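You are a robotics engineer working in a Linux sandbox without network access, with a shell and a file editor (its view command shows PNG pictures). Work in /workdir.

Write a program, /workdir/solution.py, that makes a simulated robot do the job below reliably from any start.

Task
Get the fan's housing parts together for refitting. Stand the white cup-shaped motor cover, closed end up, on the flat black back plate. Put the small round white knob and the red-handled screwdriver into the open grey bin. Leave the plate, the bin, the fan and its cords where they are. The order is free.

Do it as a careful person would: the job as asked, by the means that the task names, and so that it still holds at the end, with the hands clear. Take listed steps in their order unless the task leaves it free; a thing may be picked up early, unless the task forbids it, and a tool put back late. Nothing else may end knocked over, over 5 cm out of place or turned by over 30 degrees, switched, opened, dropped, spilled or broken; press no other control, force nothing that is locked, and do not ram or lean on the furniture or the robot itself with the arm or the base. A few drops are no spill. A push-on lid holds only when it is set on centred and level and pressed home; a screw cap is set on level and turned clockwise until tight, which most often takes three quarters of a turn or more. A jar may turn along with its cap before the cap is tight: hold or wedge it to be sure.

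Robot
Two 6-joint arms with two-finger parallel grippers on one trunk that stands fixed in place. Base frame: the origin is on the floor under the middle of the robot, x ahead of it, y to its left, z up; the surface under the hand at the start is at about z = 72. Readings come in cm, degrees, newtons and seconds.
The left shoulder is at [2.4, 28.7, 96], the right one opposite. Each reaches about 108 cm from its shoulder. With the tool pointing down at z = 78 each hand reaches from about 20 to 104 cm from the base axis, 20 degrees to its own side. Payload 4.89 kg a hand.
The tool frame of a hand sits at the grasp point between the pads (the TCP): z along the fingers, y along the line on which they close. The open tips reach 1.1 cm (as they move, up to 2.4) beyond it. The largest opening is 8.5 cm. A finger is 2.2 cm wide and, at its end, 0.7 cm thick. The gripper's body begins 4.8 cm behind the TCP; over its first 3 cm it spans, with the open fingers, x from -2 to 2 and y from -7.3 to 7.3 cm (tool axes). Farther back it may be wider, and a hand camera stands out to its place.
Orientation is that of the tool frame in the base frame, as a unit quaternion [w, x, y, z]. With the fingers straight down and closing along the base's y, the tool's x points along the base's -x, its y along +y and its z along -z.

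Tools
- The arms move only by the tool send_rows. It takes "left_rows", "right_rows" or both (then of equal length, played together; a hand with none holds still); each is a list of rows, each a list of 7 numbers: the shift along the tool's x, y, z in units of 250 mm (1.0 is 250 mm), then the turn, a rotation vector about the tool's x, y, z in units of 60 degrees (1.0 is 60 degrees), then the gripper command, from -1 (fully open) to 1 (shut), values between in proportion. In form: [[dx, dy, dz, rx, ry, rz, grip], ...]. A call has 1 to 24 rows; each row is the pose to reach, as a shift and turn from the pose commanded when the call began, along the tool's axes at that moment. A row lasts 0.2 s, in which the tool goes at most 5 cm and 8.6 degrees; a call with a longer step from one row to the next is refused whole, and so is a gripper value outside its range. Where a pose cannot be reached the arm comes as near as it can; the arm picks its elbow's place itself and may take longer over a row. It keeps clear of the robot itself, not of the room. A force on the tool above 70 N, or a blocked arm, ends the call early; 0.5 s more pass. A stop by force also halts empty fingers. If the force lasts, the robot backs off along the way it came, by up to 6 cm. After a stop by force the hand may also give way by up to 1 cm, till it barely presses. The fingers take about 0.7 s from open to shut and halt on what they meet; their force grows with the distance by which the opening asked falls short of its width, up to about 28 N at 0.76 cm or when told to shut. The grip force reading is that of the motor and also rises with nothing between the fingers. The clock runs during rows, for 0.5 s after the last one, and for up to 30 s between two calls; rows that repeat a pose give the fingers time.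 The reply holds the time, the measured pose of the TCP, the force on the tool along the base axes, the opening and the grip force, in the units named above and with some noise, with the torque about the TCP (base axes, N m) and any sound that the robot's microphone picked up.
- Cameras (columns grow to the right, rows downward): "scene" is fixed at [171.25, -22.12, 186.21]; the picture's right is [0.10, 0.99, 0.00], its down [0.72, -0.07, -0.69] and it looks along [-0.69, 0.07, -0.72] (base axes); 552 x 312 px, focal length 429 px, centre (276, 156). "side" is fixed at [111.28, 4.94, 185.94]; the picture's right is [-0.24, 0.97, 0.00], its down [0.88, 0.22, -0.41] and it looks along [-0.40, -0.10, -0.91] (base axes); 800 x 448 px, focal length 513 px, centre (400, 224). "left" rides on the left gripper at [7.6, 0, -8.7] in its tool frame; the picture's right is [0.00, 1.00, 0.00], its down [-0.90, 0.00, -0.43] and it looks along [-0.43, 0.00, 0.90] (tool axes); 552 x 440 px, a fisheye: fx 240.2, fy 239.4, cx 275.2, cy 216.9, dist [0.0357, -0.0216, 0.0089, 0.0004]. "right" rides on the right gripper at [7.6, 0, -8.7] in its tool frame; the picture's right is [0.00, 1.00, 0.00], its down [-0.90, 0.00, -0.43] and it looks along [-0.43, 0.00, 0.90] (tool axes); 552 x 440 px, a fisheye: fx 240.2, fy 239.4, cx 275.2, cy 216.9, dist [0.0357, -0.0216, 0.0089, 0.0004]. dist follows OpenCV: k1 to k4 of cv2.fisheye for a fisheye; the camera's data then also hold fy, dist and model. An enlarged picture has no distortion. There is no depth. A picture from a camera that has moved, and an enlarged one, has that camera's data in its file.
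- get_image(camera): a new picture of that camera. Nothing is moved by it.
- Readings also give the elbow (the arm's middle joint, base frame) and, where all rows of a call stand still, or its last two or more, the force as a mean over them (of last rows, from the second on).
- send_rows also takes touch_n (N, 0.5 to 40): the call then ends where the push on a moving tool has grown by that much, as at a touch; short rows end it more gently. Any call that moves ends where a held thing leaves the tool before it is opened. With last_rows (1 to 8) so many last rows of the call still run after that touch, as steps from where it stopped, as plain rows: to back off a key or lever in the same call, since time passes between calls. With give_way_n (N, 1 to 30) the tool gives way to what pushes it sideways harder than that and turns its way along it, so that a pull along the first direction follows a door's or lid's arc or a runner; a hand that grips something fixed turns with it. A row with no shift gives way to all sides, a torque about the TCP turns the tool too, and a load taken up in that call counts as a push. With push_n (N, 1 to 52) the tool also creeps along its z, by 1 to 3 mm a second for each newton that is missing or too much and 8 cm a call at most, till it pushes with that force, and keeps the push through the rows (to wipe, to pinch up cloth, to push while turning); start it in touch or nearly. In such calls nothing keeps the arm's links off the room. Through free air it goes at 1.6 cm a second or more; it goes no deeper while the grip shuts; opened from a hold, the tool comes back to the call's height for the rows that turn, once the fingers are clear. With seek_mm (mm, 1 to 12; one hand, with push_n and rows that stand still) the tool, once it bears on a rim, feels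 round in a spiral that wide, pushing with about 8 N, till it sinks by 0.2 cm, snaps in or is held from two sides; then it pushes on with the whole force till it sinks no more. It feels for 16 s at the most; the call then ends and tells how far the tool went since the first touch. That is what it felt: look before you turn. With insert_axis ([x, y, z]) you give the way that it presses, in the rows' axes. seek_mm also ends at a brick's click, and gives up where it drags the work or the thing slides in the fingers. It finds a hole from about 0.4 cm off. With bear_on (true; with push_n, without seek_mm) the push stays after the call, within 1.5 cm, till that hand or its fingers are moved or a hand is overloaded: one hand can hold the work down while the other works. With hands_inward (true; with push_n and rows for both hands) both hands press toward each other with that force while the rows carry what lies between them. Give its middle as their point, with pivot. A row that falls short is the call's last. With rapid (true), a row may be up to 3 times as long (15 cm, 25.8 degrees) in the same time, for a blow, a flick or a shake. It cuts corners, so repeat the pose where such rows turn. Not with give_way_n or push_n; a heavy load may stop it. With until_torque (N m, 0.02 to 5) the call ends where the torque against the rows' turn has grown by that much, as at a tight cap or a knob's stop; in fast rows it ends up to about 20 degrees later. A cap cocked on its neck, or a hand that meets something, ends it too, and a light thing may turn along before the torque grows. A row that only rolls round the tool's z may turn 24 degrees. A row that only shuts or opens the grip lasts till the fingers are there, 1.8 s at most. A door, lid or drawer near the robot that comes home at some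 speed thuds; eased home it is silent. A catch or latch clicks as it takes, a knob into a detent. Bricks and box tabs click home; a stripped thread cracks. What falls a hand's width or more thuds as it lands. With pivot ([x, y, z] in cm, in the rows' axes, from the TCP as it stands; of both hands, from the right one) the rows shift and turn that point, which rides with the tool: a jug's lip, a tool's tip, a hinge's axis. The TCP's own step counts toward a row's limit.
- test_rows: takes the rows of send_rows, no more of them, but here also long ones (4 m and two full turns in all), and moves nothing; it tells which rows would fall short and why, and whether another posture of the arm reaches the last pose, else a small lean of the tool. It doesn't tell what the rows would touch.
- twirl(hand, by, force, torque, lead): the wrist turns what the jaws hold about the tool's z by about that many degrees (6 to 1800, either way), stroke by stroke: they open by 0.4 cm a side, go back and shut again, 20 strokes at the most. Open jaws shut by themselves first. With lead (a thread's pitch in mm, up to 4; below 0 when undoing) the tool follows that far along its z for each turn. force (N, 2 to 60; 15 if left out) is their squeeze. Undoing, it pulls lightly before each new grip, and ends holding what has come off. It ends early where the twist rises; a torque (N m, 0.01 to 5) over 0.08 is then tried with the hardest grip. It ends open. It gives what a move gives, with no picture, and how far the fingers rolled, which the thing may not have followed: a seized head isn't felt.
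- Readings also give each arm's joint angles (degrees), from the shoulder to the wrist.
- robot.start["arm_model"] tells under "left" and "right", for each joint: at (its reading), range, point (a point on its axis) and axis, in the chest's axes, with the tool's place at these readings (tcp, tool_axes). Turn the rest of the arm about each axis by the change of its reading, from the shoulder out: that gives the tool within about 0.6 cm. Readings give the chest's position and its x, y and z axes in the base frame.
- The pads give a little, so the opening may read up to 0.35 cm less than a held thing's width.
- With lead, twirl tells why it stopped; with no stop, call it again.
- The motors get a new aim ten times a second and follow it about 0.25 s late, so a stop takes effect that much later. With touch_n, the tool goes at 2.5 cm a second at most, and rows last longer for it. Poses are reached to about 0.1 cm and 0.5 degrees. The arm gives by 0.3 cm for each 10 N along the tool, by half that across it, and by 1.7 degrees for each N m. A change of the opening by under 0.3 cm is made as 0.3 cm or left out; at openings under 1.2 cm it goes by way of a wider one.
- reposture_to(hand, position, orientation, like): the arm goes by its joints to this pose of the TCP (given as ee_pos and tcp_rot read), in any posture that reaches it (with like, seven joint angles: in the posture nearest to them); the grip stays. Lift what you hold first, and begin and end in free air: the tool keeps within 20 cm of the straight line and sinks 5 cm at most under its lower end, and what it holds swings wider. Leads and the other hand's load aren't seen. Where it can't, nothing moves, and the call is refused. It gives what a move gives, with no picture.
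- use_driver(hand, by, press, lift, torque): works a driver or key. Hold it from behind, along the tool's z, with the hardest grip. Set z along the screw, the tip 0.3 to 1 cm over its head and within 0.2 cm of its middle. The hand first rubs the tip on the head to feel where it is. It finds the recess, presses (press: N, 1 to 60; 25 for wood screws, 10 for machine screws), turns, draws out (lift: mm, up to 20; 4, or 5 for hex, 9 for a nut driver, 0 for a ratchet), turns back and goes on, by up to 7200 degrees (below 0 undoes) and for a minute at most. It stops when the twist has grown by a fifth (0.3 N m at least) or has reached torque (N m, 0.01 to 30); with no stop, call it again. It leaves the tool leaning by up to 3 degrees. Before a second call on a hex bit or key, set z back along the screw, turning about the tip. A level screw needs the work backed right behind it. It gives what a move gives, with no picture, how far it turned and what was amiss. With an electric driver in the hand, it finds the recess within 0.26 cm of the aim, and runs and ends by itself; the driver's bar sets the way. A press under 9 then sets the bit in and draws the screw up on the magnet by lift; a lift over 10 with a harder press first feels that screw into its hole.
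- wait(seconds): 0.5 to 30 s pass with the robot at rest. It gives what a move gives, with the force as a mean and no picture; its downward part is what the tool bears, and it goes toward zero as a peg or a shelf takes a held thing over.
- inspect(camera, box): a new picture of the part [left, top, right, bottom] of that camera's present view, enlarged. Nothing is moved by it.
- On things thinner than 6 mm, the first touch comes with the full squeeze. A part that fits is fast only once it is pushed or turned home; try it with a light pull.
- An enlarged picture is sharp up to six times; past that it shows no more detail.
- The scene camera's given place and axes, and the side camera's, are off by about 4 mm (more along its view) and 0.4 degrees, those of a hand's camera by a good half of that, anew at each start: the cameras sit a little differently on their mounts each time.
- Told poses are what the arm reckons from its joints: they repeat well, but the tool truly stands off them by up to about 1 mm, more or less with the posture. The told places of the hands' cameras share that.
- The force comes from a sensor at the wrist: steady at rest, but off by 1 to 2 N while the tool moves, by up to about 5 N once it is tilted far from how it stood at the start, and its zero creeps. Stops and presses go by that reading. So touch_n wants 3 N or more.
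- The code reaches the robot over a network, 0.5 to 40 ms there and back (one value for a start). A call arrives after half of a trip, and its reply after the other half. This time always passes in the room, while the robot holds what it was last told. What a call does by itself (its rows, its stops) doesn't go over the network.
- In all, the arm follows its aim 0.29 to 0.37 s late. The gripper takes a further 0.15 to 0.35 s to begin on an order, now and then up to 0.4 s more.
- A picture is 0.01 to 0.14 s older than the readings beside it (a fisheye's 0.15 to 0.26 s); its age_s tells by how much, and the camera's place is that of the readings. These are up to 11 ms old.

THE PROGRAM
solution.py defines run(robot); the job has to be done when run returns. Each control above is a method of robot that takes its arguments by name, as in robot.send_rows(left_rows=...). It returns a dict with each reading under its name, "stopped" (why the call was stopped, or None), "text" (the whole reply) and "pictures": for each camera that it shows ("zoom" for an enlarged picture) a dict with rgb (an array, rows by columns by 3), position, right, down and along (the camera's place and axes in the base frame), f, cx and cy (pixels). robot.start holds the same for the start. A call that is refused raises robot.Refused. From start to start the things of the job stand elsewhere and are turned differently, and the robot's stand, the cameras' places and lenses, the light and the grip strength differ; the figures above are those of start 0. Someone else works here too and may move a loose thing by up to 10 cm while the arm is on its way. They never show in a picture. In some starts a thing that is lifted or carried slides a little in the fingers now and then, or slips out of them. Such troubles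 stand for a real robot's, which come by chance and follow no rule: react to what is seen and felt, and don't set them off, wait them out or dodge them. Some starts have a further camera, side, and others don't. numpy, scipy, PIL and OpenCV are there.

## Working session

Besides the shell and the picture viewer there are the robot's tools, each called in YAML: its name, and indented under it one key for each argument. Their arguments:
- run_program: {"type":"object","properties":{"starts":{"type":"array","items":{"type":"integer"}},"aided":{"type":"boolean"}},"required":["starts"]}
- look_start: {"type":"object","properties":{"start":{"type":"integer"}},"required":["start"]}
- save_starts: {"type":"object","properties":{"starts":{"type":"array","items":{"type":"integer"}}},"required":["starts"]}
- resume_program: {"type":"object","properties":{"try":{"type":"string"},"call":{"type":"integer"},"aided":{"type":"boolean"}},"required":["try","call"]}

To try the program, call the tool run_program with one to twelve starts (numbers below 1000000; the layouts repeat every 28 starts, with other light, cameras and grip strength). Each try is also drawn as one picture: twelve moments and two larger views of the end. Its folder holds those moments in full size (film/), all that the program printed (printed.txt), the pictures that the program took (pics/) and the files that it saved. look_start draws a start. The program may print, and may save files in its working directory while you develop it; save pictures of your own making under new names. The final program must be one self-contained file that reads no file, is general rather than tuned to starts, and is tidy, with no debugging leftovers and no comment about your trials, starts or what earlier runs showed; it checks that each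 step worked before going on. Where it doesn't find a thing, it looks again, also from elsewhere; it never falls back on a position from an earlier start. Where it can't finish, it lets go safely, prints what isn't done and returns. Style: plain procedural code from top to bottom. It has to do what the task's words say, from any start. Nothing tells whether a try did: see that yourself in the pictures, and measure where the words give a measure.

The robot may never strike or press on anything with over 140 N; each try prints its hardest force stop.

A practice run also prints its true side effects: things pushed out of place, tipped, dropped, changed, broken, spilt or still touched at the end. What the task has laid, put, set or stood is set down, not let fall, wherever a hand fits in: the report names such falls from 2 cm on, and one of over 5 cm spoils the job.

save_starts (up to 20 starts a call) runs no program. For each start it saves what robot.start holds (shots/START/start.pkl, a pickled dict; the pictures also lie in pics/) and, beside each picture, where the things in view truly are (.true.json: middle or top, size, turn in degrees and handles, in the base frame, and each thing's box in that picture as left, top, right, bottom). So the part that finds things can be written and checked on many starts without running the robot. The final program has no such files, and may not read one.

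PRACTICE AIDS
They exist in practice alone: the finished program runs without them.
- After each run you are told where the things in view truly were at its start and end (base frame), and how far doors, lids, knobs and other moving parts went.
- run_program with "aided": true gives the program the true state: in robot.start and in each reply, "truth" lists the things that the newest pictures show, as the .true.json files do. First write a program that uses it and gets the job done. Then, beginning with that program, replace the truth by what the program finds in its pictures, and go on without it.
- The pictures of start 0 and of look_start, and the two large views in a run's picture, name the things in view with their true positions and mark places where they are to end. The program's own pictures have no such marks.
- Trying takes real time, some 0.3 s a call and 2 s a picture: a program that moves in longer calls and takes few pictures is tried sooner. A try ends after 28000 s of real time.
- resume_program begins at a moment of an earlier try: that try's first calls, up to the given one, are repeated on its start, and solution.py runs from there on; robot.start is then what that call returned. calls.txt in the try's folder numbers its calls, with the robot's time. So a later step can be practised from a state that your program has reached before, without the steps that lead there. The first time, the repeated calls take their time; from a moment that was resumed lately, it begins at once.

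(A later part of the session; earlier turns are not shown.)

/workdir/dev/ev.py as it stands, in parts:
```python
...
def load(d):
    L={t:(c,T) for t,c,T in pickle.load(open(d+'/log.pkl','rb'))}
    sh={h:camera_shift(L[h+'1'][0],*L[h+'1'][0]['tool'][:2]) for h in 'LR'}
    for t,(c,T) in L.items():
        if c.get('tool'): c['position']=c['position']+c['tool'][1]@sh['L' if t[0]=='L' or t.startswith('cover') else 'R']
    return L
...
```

```bash
cd /workdir && cat src/e_cover.py; cat dev/hooks.py; ls; ls tries 2>/dev/null | tail -15
```

```text
# ---------------------------------------------------------------- the cover

def gap_to_plate(place, plate):
    """The room between the foot of a cover standing at that place and the plate."""
    shares = np.linspace(0.0, 1.0, 15)
    middles = plate[:2] - shares[:, None] * PLATE_LENGTH * heading(plate[3])[:2]
    radii = PLATE_WIDE + shares * (PLATE_NARROW - PLATE_WIDE)
    return float(np.min(np.linalg.norm(middles - place[:2], axis=1) - radii)) - COVER_FOOT


def beside(cover, azimuth, distance, above=0.0):
    return cover[:3] + distance * heading(azimuth) + (HOLD_HEIGHT + above) * UP


def view_plate(rig, plate, cover):
    """The poses of the plate and of the cover, as seen from above the plate's narrow end."""
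    for _ in range(4):
        if plate is None:
            plate = find(rig, "left", PLATE, cover)
        move(rig, {"left": (at_height(plate[:3] - 13.0 * heading(plate[3]) + [3.0, 0, 0], 104.0), FINGERS_DOWN)})
        view = look(rig, "left")
        closer = sight(COVER, [view], cover, 2.0)
        cover = cover if closer is None else closer
        plate, expected = sight(PLATE, [past(view, cover)], plate), plate
        if plate is not None and apart(plate, expected) < 1.5:
            return plate, cover
    raise RuntimeError("the plate is not where it was")


def view_mattress(rig, cover):
    """The corner of the mattress that stands beyond the cover, as seen from the free space above the cover."""
    move(rig, {"left": (at_height(cover[:2] - [0.0, 2.0], 104.0), stance(180.0, 25.0))})
    corner = sight(MATTRESS, [past(look(rig, "left"), cover)], cover + 12.0, 28.0)
    if corner is None:
        corner = find(rig, "left", MATTRESS, cover)
    return corner[:2] - MATTRESS_BULGE


def room_left(goal, corner):
    """How far the left hand, its camera, its wrist and the end of its forearm keep from the mattress."""
    place, axes = goal["left"]
    wrist = place - 24.2 * axes[:, 2]
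    reach = bearing(wrist - ARM_FOOT["left"]) + math.degrees(math.asin(13.3 / apart(wrist, ARM_FOOT["left"])))
    points = np.vstack([place + HAND_HULL @ axes.T, wrist + 4.0 * heading(np.arange(0.0, 360.0, 20.0)),
                        wrist + patch([-6.0], [6.0, 12.0, 18.0], 0.0) @ turn(UP, reach).T])
    outside = corner - points[:, :2]
    return float(np.min(np.linalg.norm(np.maximum(outside, 0.0), axis=1) + np.minimum(outside.max(1), 0.0)))


def astride(cover, above):
    """Both hands with their open fingers against opposite sides of the cover."""
    return {"left": (beside(cover, HOLD_AZIMUTH, 5.4, above), stance(HOLD_AZIMUTH, 12.0)),
            "right": (beside(cover, HOLD_AZIMUTH + 180.0, 6.0, above), stance(HOLD_AZIMUTH + 180.0, 35.0))}


def behind(cover, above, azimuth, distance=5.6):
    """The open left hand as a fork against the cover; it leans over the cover to spare the wall."""
    return {"left": (beside(cover, azimuth, distance, above), stance(azimuth + 180.0, 15.0))}


def plan_slide(cover, plate, corner):
    """The fork's azimuth and the shift that bring the cover near the plate, or None if it can be lifted as it stands."""
    def fork_cost(way, azimuth):
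        room = min(room_left(behind(cover[:3] + travel * way, 0.0, azimuth), corner) for travel in (0.0, 4.0, 8.0))
        return 30.0 * max(0.0, 2.5 - room) + abs(bearing(way) % 360.0 - 165.0 - azimuth) / 15.0

    def lift_cost(place, margin):
        cramped = max(0.0, 2.0 + margin - room_left(astride(place, 0.0), corner))
        out_of_reach = max(0.0, apart(place, ARM_FOOT["right"]) + margin - 104.0)
        return apart(place, plate) + 0.5 * apart(place, cover) + 30.0 * (cramped + out_of_reach)

    nearest_x, furthest_x = min(cover[0] - 0.1, plate[0], corner[0] - 12.0), max(cover[0] + 4.0, plate[0])
    least_gap = min(3.5, gap_to_plate(cover, plate))
    best, plan = lift_cost(cover, 0.0) - 2.0, None
    for course in range(190, 291, 5):
        way = heading(course)
        fork, azimuth = min((fork_cost(way, azimuth), azimuth) for azimuth in range(course - 225, course - 134, 15))
        for travel in range(1, 60):
            place = cover[:3] + travel * way
            if gap_to_plate(place, plate) < least_gap or not nearest_x < place[0] < furthest_x:
                break
            if (cost := fork + lift_cost(place, 1.5)) < best:
                best, plan = cost, (azimuth, travel * way)
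    return plan


def slide_cover(rig, cover, azimuth, shift):
    goals = partial(behind, azimuth=azimuth)
    move(rig, goals(cover[:3] + 6.0 * normalised(shift), 16.0))
    arrive(rig, goals(cover, 16.0), step=1.0, touch=TOUCH + 2.0)
    cover = come_down(rig, COVER, hover_over(rig, COVER, cover, goals, 16.0), goals, 8.0)
    arrive(rig, goals(cover, 0.0, distance=4.3), step=0.5, touch=TOUCH + 1.0)
    arrive(rig, goals(cover[:3] + shift, 0.0, distance=4.3), step=0.8, touch=TOUCH + 1.0)
    move(rig, goals(cover[:3] + shift, 0.0, distance=5.8), step=0.7)


def squeeze(rig, idle):
    """How hard the hands press on the cover between them."""
    return (force(rig, "left") - idle["left"] - force(rig, "right") + idle["right"]) @ heading(HOLD_AZIMUTH) / 2


def close_in(rig, idle, room):
    """Bring the hands together by at most room each, until they squeeze firmly."""
    while (missing := SQUEEZE - squeeze(rig, idle)) > 2.0:
        step = min(0.25, missing / 30.0)
        room -= step
        if room < 0:
            raise RuntimeError("the cover is not between the hands")
        nudge(rig, {"left": -step * heading(HOLD_AZIMUTH), "right": step * heading(HOLD_AZIMUTH)})


def carry_cover(rig, cover, plate):
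    """Lift the cover between the open fingers of both hands and stand it on the plate's wide end."""
    move(rig, {"left": astride(cover, 16.0)["left"]})
    cover = come_down(rig, COVER, hover_over(rig, COVER, cover, astride, 16.0), astride, 8.0)
    nudge(rig, {"left": np.zeros(3), "right": np.zeros(3)})
    idle = {hand: force(rig, hand) for hand in HANDS}
    rig["between hands"] = True
    close_in(rig, idle, 2.2)
    lift = TABLE + 2.2 - cover[2]
    nudge(rig, {hand: lift * UP for hand in HANDS}, step=0.5)
    way = at_height(plate - cover, 0.0)
    legs = math.ceil(np.linalg.norm(way) / 6.0)
    for _ in range(legs):
        close_in(rig, idle, 0.25)
        nudge(rig, {hand: way / legs for hand in HANDS})
    close_in(rig, idle, 0.25)


def release_cover(rig):
    """Lower the cover until it stands, part the hands and raise them."""
    if rig["between hands"]:
        rig["between hands"] = False
        weight = sum(force(rig, hand)[2] for hand in HANDS)
        while sum(force(rig, hand)[2] for hand in HANDS) < weight + 2.5 and tool(rig, "left")[0][2] > TABLE + HOLD_HEIGHT - 0.3:
            nudge(rig, {hand: -0.2 * UP for hand in HANDS})
        nudge(rig, {"left": 2.0 * heading(HOLD_AZIMUTH), "right": -2.0 * heading(HOLD_AZIMUTH)}, step=0.3)
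    low = {hand: tool(rig, hand) for hand in HANDS if tool(rig, hand)[0][2] < CLEAR_HEIGHT - 0.5}
    if low:
        move(rig, {hand: (at_height(place, CLEAR_HEIGHT + 2.0), axes) for hand, (place, axes) in low.items()}, step=2.0)


def bring_to_plate(rig):
    plate = corner = None
    for attempt in range(ATTEMPTS + 3):
        try:
            release_cover(rig)
            park(rig, "right")
            plate, cover = view_plate(rig, plate, find(rig, "left", COVER))
            if apart(cover, plate) < 1.2:
                return True
            if attempt == ATTEMPTS + 2:
                break
            if corner is None:
                corner = view_mattress(rig, cover)
            plan = plan_slide(cover, plate, corner)
            if plan is None:
                carry_cover(rig, cover, plate)
            else:
                slide_cover(rig, cover, *plan)
        except rig["troubles"] as trouble:
            print(f"motor cover: {trouble}")
    return False


# ---------------------------------------------------------------- the job

def run(robot):
    rig = {"robot": robot, "readings": robot.start, "troubles": (RuntimeError, robot.Refused),
           "asked": dict.fromkeys(HANDS, FULL_OPENING), "camera shift": {},
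           "bin": None, "taken from": None, "way out": None, "between hands": False}
    for hand in HANDS:
        rig["camera shift"][hand] = camera_shift(robot.start["pictures"][hand], *tool(rig, hand))
    undone = [shape["name"] for shape in (SCREWDRIVER, KNOB) if not bring_to_bin(rig, shape)]
    if not bring_to_plate(rig):
        undone.append(COVER["name"])
    try:
        for hand in HANDS:
            park(rig, hand)
    except rig["troubles"] as trouble:
        print(f"parking the hands: {trouble}")
    print("Not done: " + ", ".join(undone) if undone else "Done.")


# ================= DEV HOOKS
import pickle as _pk, time as _tm
np.set_printoptions(precision=2, suppress=True, linewidth=200)
_LOG = []; _T = {}; _R = {}
_play, _look, _search, _run = play, look, search, run
def _f(v, n=1): return '[' + ' '.join(f'{x:.{n}f}' for x in v) + ']'
def play(rig, paths, touch=None):
    import sys
    who = [sys._getframe(i).f_code.co_name for i in (1, 2, 3)]
    try: return _play(rig, paths, touch)
    finally:
        r = rig['readings']
        _LOG.append(('move', who, {k: v for k, v in r.items() if k not in ('pictures', 'truth', 'text')}, dict(_T)))
        _R['f'].write(f"{r['time']:.1f} {who[2]}/{who[1]} " + ' '.join(f"{h[0].upper()}{_f(r[h+'_ee_pos'])} F{_f(r[h+'_contact_force'])} w{r[h+'_gripper_width']}" for h in paths) + f" {(r['stopped'] or '')[:160]}\n"); _R['f'].flush()
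def look(rig, hand):
    robot = rig['robot']; got = {}
    class P:
        def get_image(self, camera):
            got['r'] = robot.get_image(camera=camera); return got['r']
    v = _look(dict(rig, robot=P()), hand)
    _T.update({t['name']: t for t in got['r'].get('truth', [])})
    v['n'] = len(_LOG)
    if rig['taken from'] is not None:
        _p, _a = tool(rig, hand)
        for _n in ('speed knob', 'cross-head screwdriver'):
            _t = _T.get(_n)
            if _t and np.linalg.norm(_t['centre'] - _p) < 12: _R['f'].write(f"      held#{len(_LOG)} {_n} in tool {_f((_t['centre'] - _p) @ _a, 2)} tilt {_t['tilt']}\n")
    _LOG.append(('look', hand, dict({k: x for k, x in v.items() if k in got['r']['pictures'][hand]}, tool=(*tool(rig, hand), opening(rig, hand))), dict(_T)))
    return v
def true_pose(shape,T):
    t = T.get({'knob': 'speed knob', 'bin': 'parts bin', 'screwdriver': 'cross-head screwdriver'}.get(shape['name'], shape['name']))
    if not t: return None
    c = np.array(t['centre']); yaw = t['yaw'] - 90; n = shape['name']
    if n == 'back plate': return np.r_[(c + 6.05 * heading(yaw))[:2], 72, yaw, 0]
    if n == 'screwdriver':
        return np.r_[(c - 5.0 * heading(yaw) * np.sin(np.radians(t['tilt'])))[:2], c[2] - 5.0 * np.cos(np.radians(t['tilt'])), yaw, 0]
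    if n == 'bin': return np.r_[c[0], c[1] + 6.25 * np.sin(np.radians(t['tilt'])), c[2] - 6.25, yaw + 180, t['tilt']]
    if n == 'knob':
        a = np.array(t['handles'][0]) - c; tl = np.radians(t['tilt']); b = bearing(a) if 3 < t['tilt'] < 177 else -90
        return np.r_[c + 0.9 * (np.sin(tl) * heading(b) + np.cos(tl) * UP), b + 90, t['tilt'] % 180]
    return np.r_[c[:2], t['foot_top_z'][0], 0, t['tilt']]
def _true(shape): return true_pose(shape,_T)
def search(shape, views, *a, **k):
    t0 = _tm.time(); p, s = _search(shape, views, *a, **k); q = _true(shape)
    e = '' if p is None or q is None else ' err ' + _f([*(p - q)[:3], wrap((p - q)[3]), (p - q)[4]], 2)
    _LOG.append(('fit', shape['name'], [v.get('n') for v in views], p, s, a, k, q))
    _R['f'].write(f"      see#{len(_LOG)-1} {shape['name']} {None if p is None else _f(p)} score {s:.2f}{e} {_tm.time()-t0:.1f}s\n"); _R['f'].flush()
    return p, s
def run(robot):
    _LOG.clear(); _T.clear(); _R['f'] = open('trace.txt', 'w')
    _T.update({t['name']: t for t in robot.start.get('truth', [])})
    try: _run(robot)
    finally: _pk.dump((robot.start['arm_model'], _LOG), open('log.pkl', 'wb'))
__pycache__
dev
pics
runs
shots
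solution.py
src
src_v1
src_v2
src_v3
start0
```

```bash
cd /workdir && ls runs | tail -14; ls runs/028_start81; cat runs/028_start81/trace.txt | cut -c1-220 | sed -n 40,75p
```

```text
027_start78
027_start79
028_start80
028_start81
028_start82
028_start83
028_start84
028_start85
028_start86
028_start87
028_start88
028_start89
028_start90
028_start91
calls.txt
film
film.png
log.pkl
pics
printed.txt
solution.py
trace.txt
83.3 come_down/arrive R[52.6 -28.2 75.0] F[0.1 0.9 0.2] w8.52 
84.5 pick_up/come_down R[52.6 -28.3 74.1] F[0.1 0.7 0.8] w8.52 
86.3 pick_up/set_opening R[52.6 -28.3 74.1] F[0.0 0.5 0.9] w6.12 
87.6 pick_up/arrive R[52.6 -28.2 75.8] F[0.1 0.6 -0.2] w6.12 
92.8 bring_to_bin/pick_up R[63.0 -30.2 75.9] F[0.6 0.7 -0.2] w6.12 stopped in row 4 (right hand): the force on the tool changed by as much as was asked; the commanded pose now lies on the row's line, as far along as the 
94.6 pick_up/rise R[62.8 -28.7 91.0] F[0.2 0.7 -0.4] w6.12 
96.4 set_in_bin/arrive R[66.1 -42.7 91.2] F[0.4 0.3 0.6] w6.12 
      held#59 speed knob in tool [0.30 -0.06 2.09] tilt 10
      see#60 bin [67.5 -44.4 72.3 0.9 3.1] score 0.54 err [0.03 0.24 -0.05 -0.06 0.10] 0.3s
103.1 bring_to_bin/set_in_bin R[66.1 -41.9 77.5] F[0.9 0.5 -0.2] w6.12 
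104.7 bring_to_bin/set_in_bin R[66.0 -41.8 76.5] F[0.7 0.4 1.4] w6.12 stopped in row 5 (right hand): the force on the tool changed by as much as was asked; the commanded pose now lies on the row's line, as far along as t
106.3 let_go/set_opening R[66.0 -41.8 76.5] F[0.8 0.3 -0.4] w7.48 
108.7 bring_to_bin/back_out R[66.1 -42.7 91.1] F[0.2 0.5 -0.8] w7.48 
109.7 back_out/rise R[65.7 -42.8 94.0] F[0.5 0.2 -0.9] w7.48 
113.5 bring_to_bin/view_bin R[75.6 -44.4 99.0] F[-0.6 1.0 -0.4] w8.52 
115.4 bring_to_bin/view_bin R[59.7 -44.9 100.9] F[0.3 0.6 0.3] w8.52 
      see#70 bin [67.4 -44.5 72.3 0.6 1.7] score 0.48 err [0.00 -0.01 -0.05 -0.38 -0.30] 3.8s
      see#71 knob [66.2 -42.6 75.0 -3.6 39.0] score 0.60 err [-0.08 0.10 -0.03 4.53 -2.00] 1.9s
120.1 bring_to_plate/park R[48.0 -30.0 112.1] F[-0.1 0.4 0.6] w8.52 
121.3 bring_to_plate/find L[52.0 28.0 112.1] F[-0.3 0.0 0.0] w8.52 
      see#75 motor cover [70.7 24.8 72.0 0.0 0.0] score 0.50 err [-0.10 -0.10 0.00 0.00 0.00] 3.2s
123.7 bring_to_plate/find L[60.0 18.0 109.9] F[0.1 -0.3 -0.2] w8.52 
      see#78 motor cover [70.5 24.6 72.0 0.0 0.0] score 0.54 err [-0.34 -0.32 0.00 0.00 0.00] 1.3s
126.0 view_plate/find L[51.9 28.0 112.1] F[0.1 -0.2 0.0] w8.52 
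      see#81 back plate [55.4 -9.3 72.0 259.5 0.0] score 0.87 err [-0.20 0.33 0.00 0.50 0.00] 0.5s
128.7 bring_to_plate/view_plate L[60.8 3.5 104.0] F[0.0 0.4 0.0] w8.52 
      see#84 motor cover [70.9 25.0 72.0 0.0 0.0] score 0.60 err [0.12 0.12 0.00 0.00 0.00] 0.2s
      see#85 back plate [55.5 -9.5 72.0 259.0 0.0] score 0.84 err [-0.06 0.10 0.00 0.00 0.00] 0.3s
131.0 bring_to_plate/view_mattress L[71.0 23.1 104.0] F[0.1 -0.5 0.3] w8.52 
      see#88 mattress [76.7 40.0 72.0 0.0 0.0] score 0.66 0.2s
135.7 bring_to_plate/slide_cover L[69.5 24.3 99.5] F[0.3 -0.1 0.4] w8.52 
138.9 slide_cover/arrive L[69.0 30.3 99.5] F[0.3 -0.4 0.2] w8.52 
139.9 slide_cover/hover_over L[69.0 30.3 99.5] F[0.6 0.0 0.2] w8.52 
      see#93 motor cover [70.9 24.6 72.0 0.0 0.0] score 0.70 err [0.08 -0.34 0.00 0.00 0.00] 0.2s
144.2 come_down/arrive L[69.0 29.8 91.5] F[0.5 0.3 0.8] w8.52 
      see#96 motor cover [70.9 24.6 72.0 0.0 0.0] score 0.71 err [0.11 -0.32 0.00 0.00 0.00] 0.2s
```

```bash
cd /workdir && cat dev/sum.py; grep -l "force on the tool changed" runs/02[678]*/trace.txt | wc -l; grep -h "force on the tool changed" runs/02[678]*/trace.txt | awk '{print $2}' | sort | uniq -c
```

```text
exec(open('/workdir/dev/base.py').read())
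import collections
S=collections.defaultdict(list)
for d in sorted(sum([glob.glob('/workdir/runs/'+a) for a in sys.argv[1:]],[])):
    if not os.path.exists(d+'/log.pkl'): continue
    L=rd(d); who=None; tag=d.split('/')[-1].replace('_start','/')
    for i,e in enumerate(L):
        if e[0]=='move':
            who=next(w for w in e[1] if w not in ('move','arrive','nudge'))
            st=e[2]['stopped']
            if st and not (who=='set_in_bin' and 'as much' in st and e[2]['right_ee_pos'][2]<77): print(tag,i,who,e[2]['right_ee_pos'],e[2]['left_ee_pos'],st[:110])
        if e[0]=='fit' and e[7] is not None:
            er=err(e[3],e[7]); dist=99 if er is None else np.hypot(*er[:2])
            S[e[1],who,len(e[2]),bool(dist<2.0)].append((e[4],dist,f'{tag}#{i}'))
for k in sorted(S,key=str):
    v=S[k]; lo=min(v); hi=max(v); w=max(v,key=lambda x:x[1])
    if k[3]: print(*k[:3],f'n={len(v)} score min {lo[0]:.2f} ({lo[2]}) med {np.median([x[0] for x in v]):.2f}; err med {np.median([x[1] for x in v]):.2f} max {w[1]:.2f} ({w[2]})')
    else: print('   FALSE',*k[:3],f'n={len(v)} max score {hi[0]:.2f} ({hi[2]})')
36
      1 bring_to_bin/pick_up
     72 bring_to_bin/set_in_bin
```

```bash
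cd /workdir && ls runs/028_start81/film runs/028_start81/pics | head -80; sed -n 30,42p runs/028_start81/trace.txt | cut -c1-200; cat dev/base.py; grep -n "^5[0-9] \|^4[0-9] " runs/028_start81/calls.txt | cut -c1-200
```

```text
runs/028_start81/film:
00_0s.png
01_24s.png
02_37s.png
03_56s.png
04_74s.png
05_93s.png
06_109s.png
07_131s.png
08_158s.png
09_191s.png
10_215s.png
11_251s.png

runs/028_start81/pics:
000_left.json
000_left.png
000_right.json
000_right.png
000_scene.json
000_scene.png
000_side.json
000_side.png
003_right.json
003_right.png
006_right.json
006_right.png
008_right.json
008_right.png
011_right.json
011_right.png
013_right.json
013_right.png
016_right.json
016_right.png
025_right.json
025_right.png
036_right.json
036_right.png
038_right.json
038_right.png
041_right.json
041_right.png
043_right.json
043_right.png
046_right.json
046_right.png
049_right.json
049_right.png
052_right.json
052_right.png
062_right.json
062_right.png
071_right.json
071_right.png
074_right.json
074_right.png
077_left.json
077_left.png
080_left.json
080_left.png
082_left.json
082_left.png
084_left.json
084_left.png
087_left.json
087_left.png
092_left.json
092_left.png
094_left.json
094_left.png
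106_left.json
106_left.png
108_left.json
108_left.png
110_left.json
110_left.png
112_left.json
112_left.png
115_left.json
      see#37 screwdriver [63.1 -45.5 74.2 342.0 0.0] score 0.57 err [0.09 0.06 -0.04 0.00 0.00] 0.4s
61.6 bring_to_bin/view_bin R[75.6 -44.6 99.0] F[-1.2 0.4 0.2] w8.52 
63.5 bring_to_bin/view_bin R[59.6 -44.8 101.1] F[0.4 1.0 0.1] w8.52 
      see#42 bin [67.7 -44.6 72.3 0.8 3.1] score 0.57 err [0.15 0.04 -0.05 -0.19 0.10] 5.5s
67.2 bring_to_bin/find R[51.9 -25.9 111.9] F[-0.1 -0.1 -0.4] w8.52 
      see#45 knob [52.9 -28.5 72.8 -8.1 0.0] score 0.70 err [0.26 -0.06 -1.75 -8.10 0.00] 16.4s
73.7 pick_up/hover_over R[52.9 -28.6 92.6] F[0.5 0.3 0.1] w8.52 
      see#48 knob [52.6 -28.3 74.7 -5.8 0.0] score 0.68 err [-0.01 0.06 0.05 -5.85 0.00] 1.4s
79.7 come_down/arrive R[52.6 -28.3 81.0] F[0.1 0.6 0.2] w8.52 
      see#51 knob [52.6 -28.3 74.7 2.8 0.0] score 0.70 err [-0.01 0.14 0.05 2.85 0.00] 1.0s
83.3 come_down/arrive R[52.6 -28.2 75.0] F[0.1 0.9 0.2] w8.52 
84.5 pick_up/come_down R[52.6 -28.3 74.1] F[0.1 0.7 0.8] w8.52 
86.3 pick_up/set_opening R[52.6 -28.3 74.1] F[0.0 0.5 0.9] w6.12 
import pickle,glob,time,sys,json,os
for _f in sorted(glob.glob('/workdir/src/[a-z]_*.py')): exec(open(_f).read())
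exec(open('/workdir/dev/truth.py').read())
np.set_printoptions(precision=2,suppress=True,linewidth=200)
SH={s['name']:s for s in (KNOB,COVER,PLATE,SCREWDRIVER,BIN)}
def rd(d): return pickle.load(open(d+'/log.pkl','rb'))[1]
def VV(L,n): c=L[n][2]; return make_view(c,*c['tool'])
def F(v,n=1): return 'None' if v is None else '['+' '.join(f'{x:.{n}f}' for x in v)+']'
def err(p,q):
    if p is None or q is None: return None
    e=p-q; e[3]=wrap(e[3]); return e
def draw(view,shape,pose,im=None,col=(0,255,0)):
    if im is None:
        im=view['rgb'][...,::-1].copy(); im[view['free']==0]=im[view['free']==0]//2+np.array([60,0,0],np.uint8)
    if pose is None: return im
    u,v=project(view,silhouette(shape,pose[None],view['position'])[0][0])
    for a,b in zip(u,v): cv2.circle(im,(int(round(a)),int(round(b))),1,col,-1)
    return im
def sheet(ims,cols,size=400,f='/workdir/dev/t.png'):
    o=[]
    for im in ims:
        k=size/im.shape[1]; o.append(cv2.resize(im,None,fx=k,fy=k,interpolation=cv2.INTER_AREA))
    H=max(i.shape[0] for i in o); o=[np.pad(i,((0,H-i.shape[0]),(0,size-i.shape[1]),(0,0))) for i in o]
    while len(o)%cols: o.append(o[0]*0)
    cv2.imwrite(f,np.vstack([np.hstack(o[i:i+cols]) for i in range(0,len(o),cols)]))
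40:40 79.7 s get_image
41:41 83.3 s send_rows
42:42 84.5 s send_rows
43:43 86.3 s send_rows
44:44 87.6 s send_rows
45:45 92.8 s send_rows
46:46 94.6 s send_rows
47:47 96.4 s send_rows
48:48 96.4 s get_image
49:49 103.1 s send_rows
50:50 104.7 s send_rows
51:51 106.3 s send_rows
52:52 108.7 s send_rows
53:53 109.7 s send_rows
54:54 113.5 s send_rows
55:55 113.5 s get_image
56:56 115.4 s send_rows
57:57 115.4 s get_image
58:58 120.1 s send_rows
59:59 121.3 s send_rows
```

View /workdir/runs/028_start81/film.png

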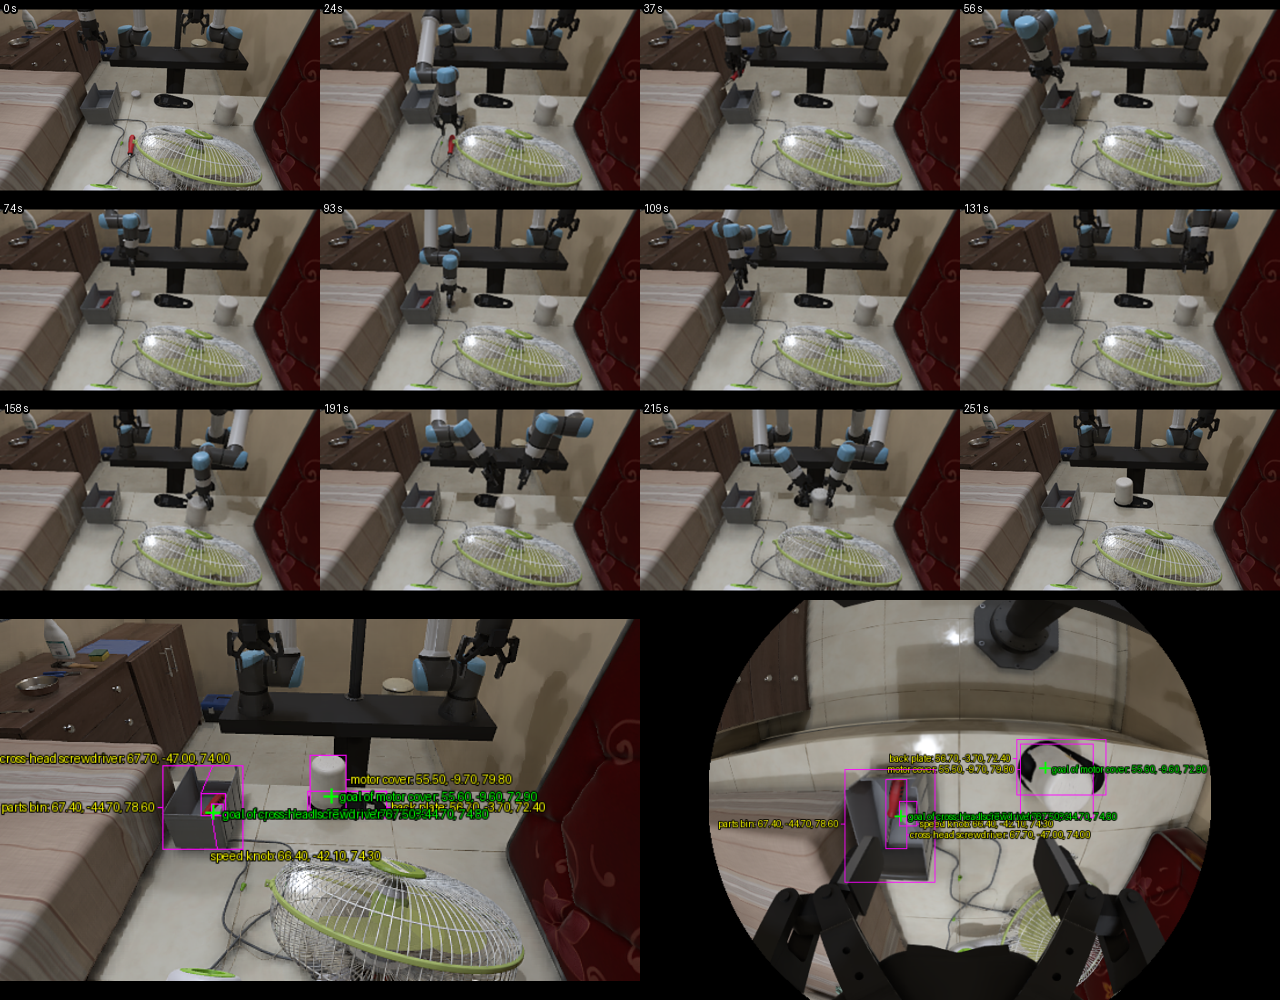

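```bash
cd /workdir && sed -n 1,30p runs/028_start81/trace.txt | cut -c1-160; cat runs/028_start81/printed.txt | head -30; python - <<'E'
import pickle,json
L=pickle.load(open('runs/028_start81/log.pkl','rb'))[1]
T=L[-1][3]
for k,v in T.items(): print(k,{a:b for a,b in v.items() if a not in('box','boxes')})
E
```

```text
2.6 bring_to_bin/park L[48.0 30.0 112.0] F[-0.4 -0.6 0.2] w8.52 
4.6 view_bin/find R[52.0 -26.0 112.0] F[-0.5 0.5 -0.1] w8.52 
      see#3 bin [67.5 -44.6 72.3 0.2 4.0] score 0.52 err [0.07 0.09 -0.15 -0.75 0.05] 6.8s
9.5 bring_to_bin/view_bin R[75.5 -44.5 98.9] F[0.1 0.3 -0.2] w8.52 
11.3 bring_to_bin/view_bin R[59.5 -44.6 101.0] F[0.6 -0.3 0.2] w8.52 
      see#8 bin [67.5 -44.7 72.3 1.1 4.2] score 0.65 err [0.12 0.00 -0.15 0.06 0.15] 3.0s
15.0 bring_to_bin/find R[51.9 -26.0 112.0] F[0.3 0.2 -0.4] w8.52 
      see#11 screwdriver [92.8 -24.6 73.5 3.0 0.0] score 0.70 err [0.29 0.01 -0.01 0.00 0.00] 0.7s
18.8 pick_up/hover_over R[87.9 -24.8 90.8] F[1.0 0.1 0.5] w5.2 
      see#14 screwdriver [92.6 -24.6 73.5 2.5 0.0] score 0.69 err [0.07 0.01 -0.01 -0.50 0.00] 0.3s
23.8 come_down/arrive R[90.4 -24.8 81.2] F[0.3 -0.1 0.2] w5.2 
      see#17 screwdriver [92.5 -24.6 73.5 2.8 0.0] score 0.58 err [0.01 0.05 -0.01 -0.20 0.00] 1.1s
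27.3 come_down/arrive R[91.9 -24.7 75.5] F[0.7 -0.2 0.1] w5.2 
28.7 pick_up/come_down R[92.3 -24.6 74.5] F[0.7 -0.1 0.0] w5.2 
30.5 pick_up/set_opening R[92.3 -24.6 74.5] F[0.1 -0.4 -0.1] w3.13 
31.9 pick_up/arrive R[91.8 -24.7 76.2] F[1.2 0.1 -1.2] w3.13 
34.0 pick_up/rise R[86.4 -24.9 95.5] F[0.9 0.1 -1.0] w3.13 
37.2 set_in_bin/arrive R[61.3 -47.1 95.0] F[0.7 0.0 -0.4] w3.13 
      held#24 cross-head screwdriver in tool [-4.65 0.00 2.60] tilt 94
      see#25 bin [67.5 -44.6 72.3 1.0 4.2] score 0.48 err [0.10 0.04 -0.15 0.00 0.15] 0.5s
43.2 bring_to_bin/set_in_bin R[61.3 -46.2 83.2] F[0.4 0.3 -0.3] w3.13 
45.0 bring_to_bin/set_in_bin R[62.6 -46.0 81.1] F[0.5 0.2 -0.9] w3.13 
47.8 bring_to_bin/set_in_bin R[62.7 -45.6 76.2] F[1.0 0.1 -0.3] w3.13 
49.4 bring_to_bin/set_in_bin R[62.7 -45.6 75.2] F[1.7 0.1 0.3] w3.13 stopped in row 5 (right hand): the force on the tool changed by as much as was asked; the c
51.0 let_go/set_opening R[62.7 -45.6 75.2] F[0.9 0.2 0.3] w4.4 
53.9 bring_to_bin/back_out R[61.3 -47.1 95.1] F[0.1 0.4 -0.1] w4.4 
55.9 bring_to_bin/view_bin R[75.5 -44.5 99.0] F[-0.8 0.1 0.0] w8.52 
57.7 bring_to_bin/view_bin R[59.5 -44.8 101.0] F[0.0 0.3 0.2] w8.52 
      see#36 bin [67.6 -44.6 72.3 0.7 3.2] score 0.53 err [0.11 0.02 -0.05 -0.31 0.25] 5.1s
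      see#37 screwdriver [63.1 -45.5 74.2 342.0 0.0] score 0.57 err [0.09 0.06 -0.04 0.00 0.00] 0.4s
Done.
motor cover {'name': 'motor cover', 'centre': [55.5, -9.7, 79.8], 'size': [11.8, 11.5, 14.6], 'yaw': -11.0, 'tilt': 0, 'foot_top_z': [72.6, 87.1]}
back plate {'name': 'back plate', 'centre': [56.7, -3.7, 72.4], 'size': [13.4, 25.5, 0.9], 'yaw': -11.0, 'tilt': 0, 'foot_top_z': [72.0, 72.9]}
speed knob {'name': 'speed knob', 'centre': [66.4, -42.1, 74.3], 'size': [6.2, 6.2, 3.5], 'yaw': 10.0, 'tilt': 41, 'foot_top_z': [70.4, 78.2], 'handles': [[66.3, -42.8, 75.1]]}
parts bin {'name': 'parts bin', 'centre': [67.4, -44.7, 78.6], 'size': [15.0, 23.5, 12.5], 'yaw': -89.0, 'tilt': 2, 'foot_top_z': [72.0, 85.2], 'handles': [[55.9, -44.9, 78.5]]}
cross-head screwdriver {'name': 'cross-head screwdriver', 'centre': [67.7, -47.0, 74.0], 'size': [3.1, 3.1, 21.8], 'yaw': 72.0, 'tilt': 92, 'foot_top_z': [72.1, 75.9]}
swing cord toggle {'name': 'swing cord toggle', 'centre': [91.1, -30.0, 72.5], 'size': [1.4, 1.4, 2.0], 'yaw': -98.0, 'tilt': 81, 'foot_top_z': [71.4, 73.6]}
mains cord {'name': 'mains cord', 'centre': [95.2, -27.7, 73.1], 'corners': [[121.6, -34.8, 82.9], [109.5, -14.1, 72.9], [76.6, -20.1, 72.3], [76.7, -37.9, 73.1]], 'top_z': 83.1}
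clamp screw {'name': 'clamp screw', 'centre': [105.9, -19.2, 94.9], 'moves': 'turns', 'axis': [-0.8, -0.14, -0.58], 'pivot': [106.0, -19.2, 95.0], 'now': 720.0, 'shut_open': [0.0, 1440.0]}
swing pull cord {'name': 'swing pull cord', 'centre': [110.7, -30.9, 75.0], 'corners': [[121.5, -31.2, 79.9], [92.1, -30.2, 72.3], [92.1, -30.2, 72.3], [122.2, -35.7, 84.1]], 'top_z': 84.8}
speed pull cord {'name': 'speed pull cord', 'centre': [108.7, -26.6, 73.8], 'corners': [[123.0, -35.7, 85.0], [99.2, -17.5, 72.1], [96.4, -21.6, 72.7], [123.0, -35.7, 85.0]], 'top_z': 85.7}
pivot bolt {'name': 'pivot bolt', 'centre': [83.3, -1.1, 72.5], 'size': [1.5, 1.3, 4.6], 'yaw': -93.0, 'tilt': 94, 'foot_top_z': [71.7, 73.3]}
fan plug {'name': 'fan plug', 'centre': [110.6, -10.8, 72.9], 'size': [3.6, 1.8, 6.3], 'yaw': -19.0, 'tilt': 90, 'foot_top_z': [72.0, 73.8]}
front guard {'name': 'front guard', 'centre': [104.3, 2.9, 93.0], 'size': [43.9, 44.8, 7.8], 'yaw': 18.0, 'tilt': 39, 'foot_top_z': [71.3, 114.8]}
pivot nut {'name': 'pivot nut', 'centre': [85.0, 2.1, 72.3], 'size': [1.5, 1.3, 0.6], 'yaw': -70.0, 'tilt': 0, 'foot_top_z': [72.0, 72.6]}
speed cord toggle {'name': 'speed cord toggle', 'centre': [114.0, -32.2, 72.5], 'size': [1.4, 1.4, 2.0], 'yaw': 79.0, 'tilt': 81, 'foot_top_z': [71.4, 73.6]}
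fan rotor {'name': 'fan rotor', 'centre': [106.5, 2.8, 89.9], 'moves': 'turns', 'axis': [0.6, -0.17, -0.78], 'pivot': [106.3, 2.9, 90.2], 'now': 0.0, 'shut_open': [0.0, 360.0]}
fan base {'name': 'fan base', 'centre': [120.8, -24.3, 85.4], 'moves': 'turns', 'axis': [0.47, 0.33, 0.82], 'pivot': [117.0, -8.0, 81.1], 'now': 0.0, 'shut_open': [-8.0, 25.0]}
plate screw {'name': 'plate screw', 'centre': [84.9, 7.6, 72.2], 'size': [0.7, 0.7, 1.4], 'yaw': 18.0, 'tilt': 81, 'foot_top_z': [71.8, 72.7]}
swivel neck {'name': 'swivel neck', 'centre': [116.1, -6.4, 81.0], 'moves': 'turns', 'axis': [-0.11, 0.95, -0.29], 'pivot': [115.0, 0.4, 78.9], 'now': -24.6, 'shut_open': [-40.0, 40.0]}
wall fan {'name': 'wall fan', 'centre': [115.9, 0.1, 77.8], 'size': [11.4, 11.4, 12.6], 'yaw': -162.0, 'tilt': 141, 'foot_top_z': [68.1, 87.6]}
```

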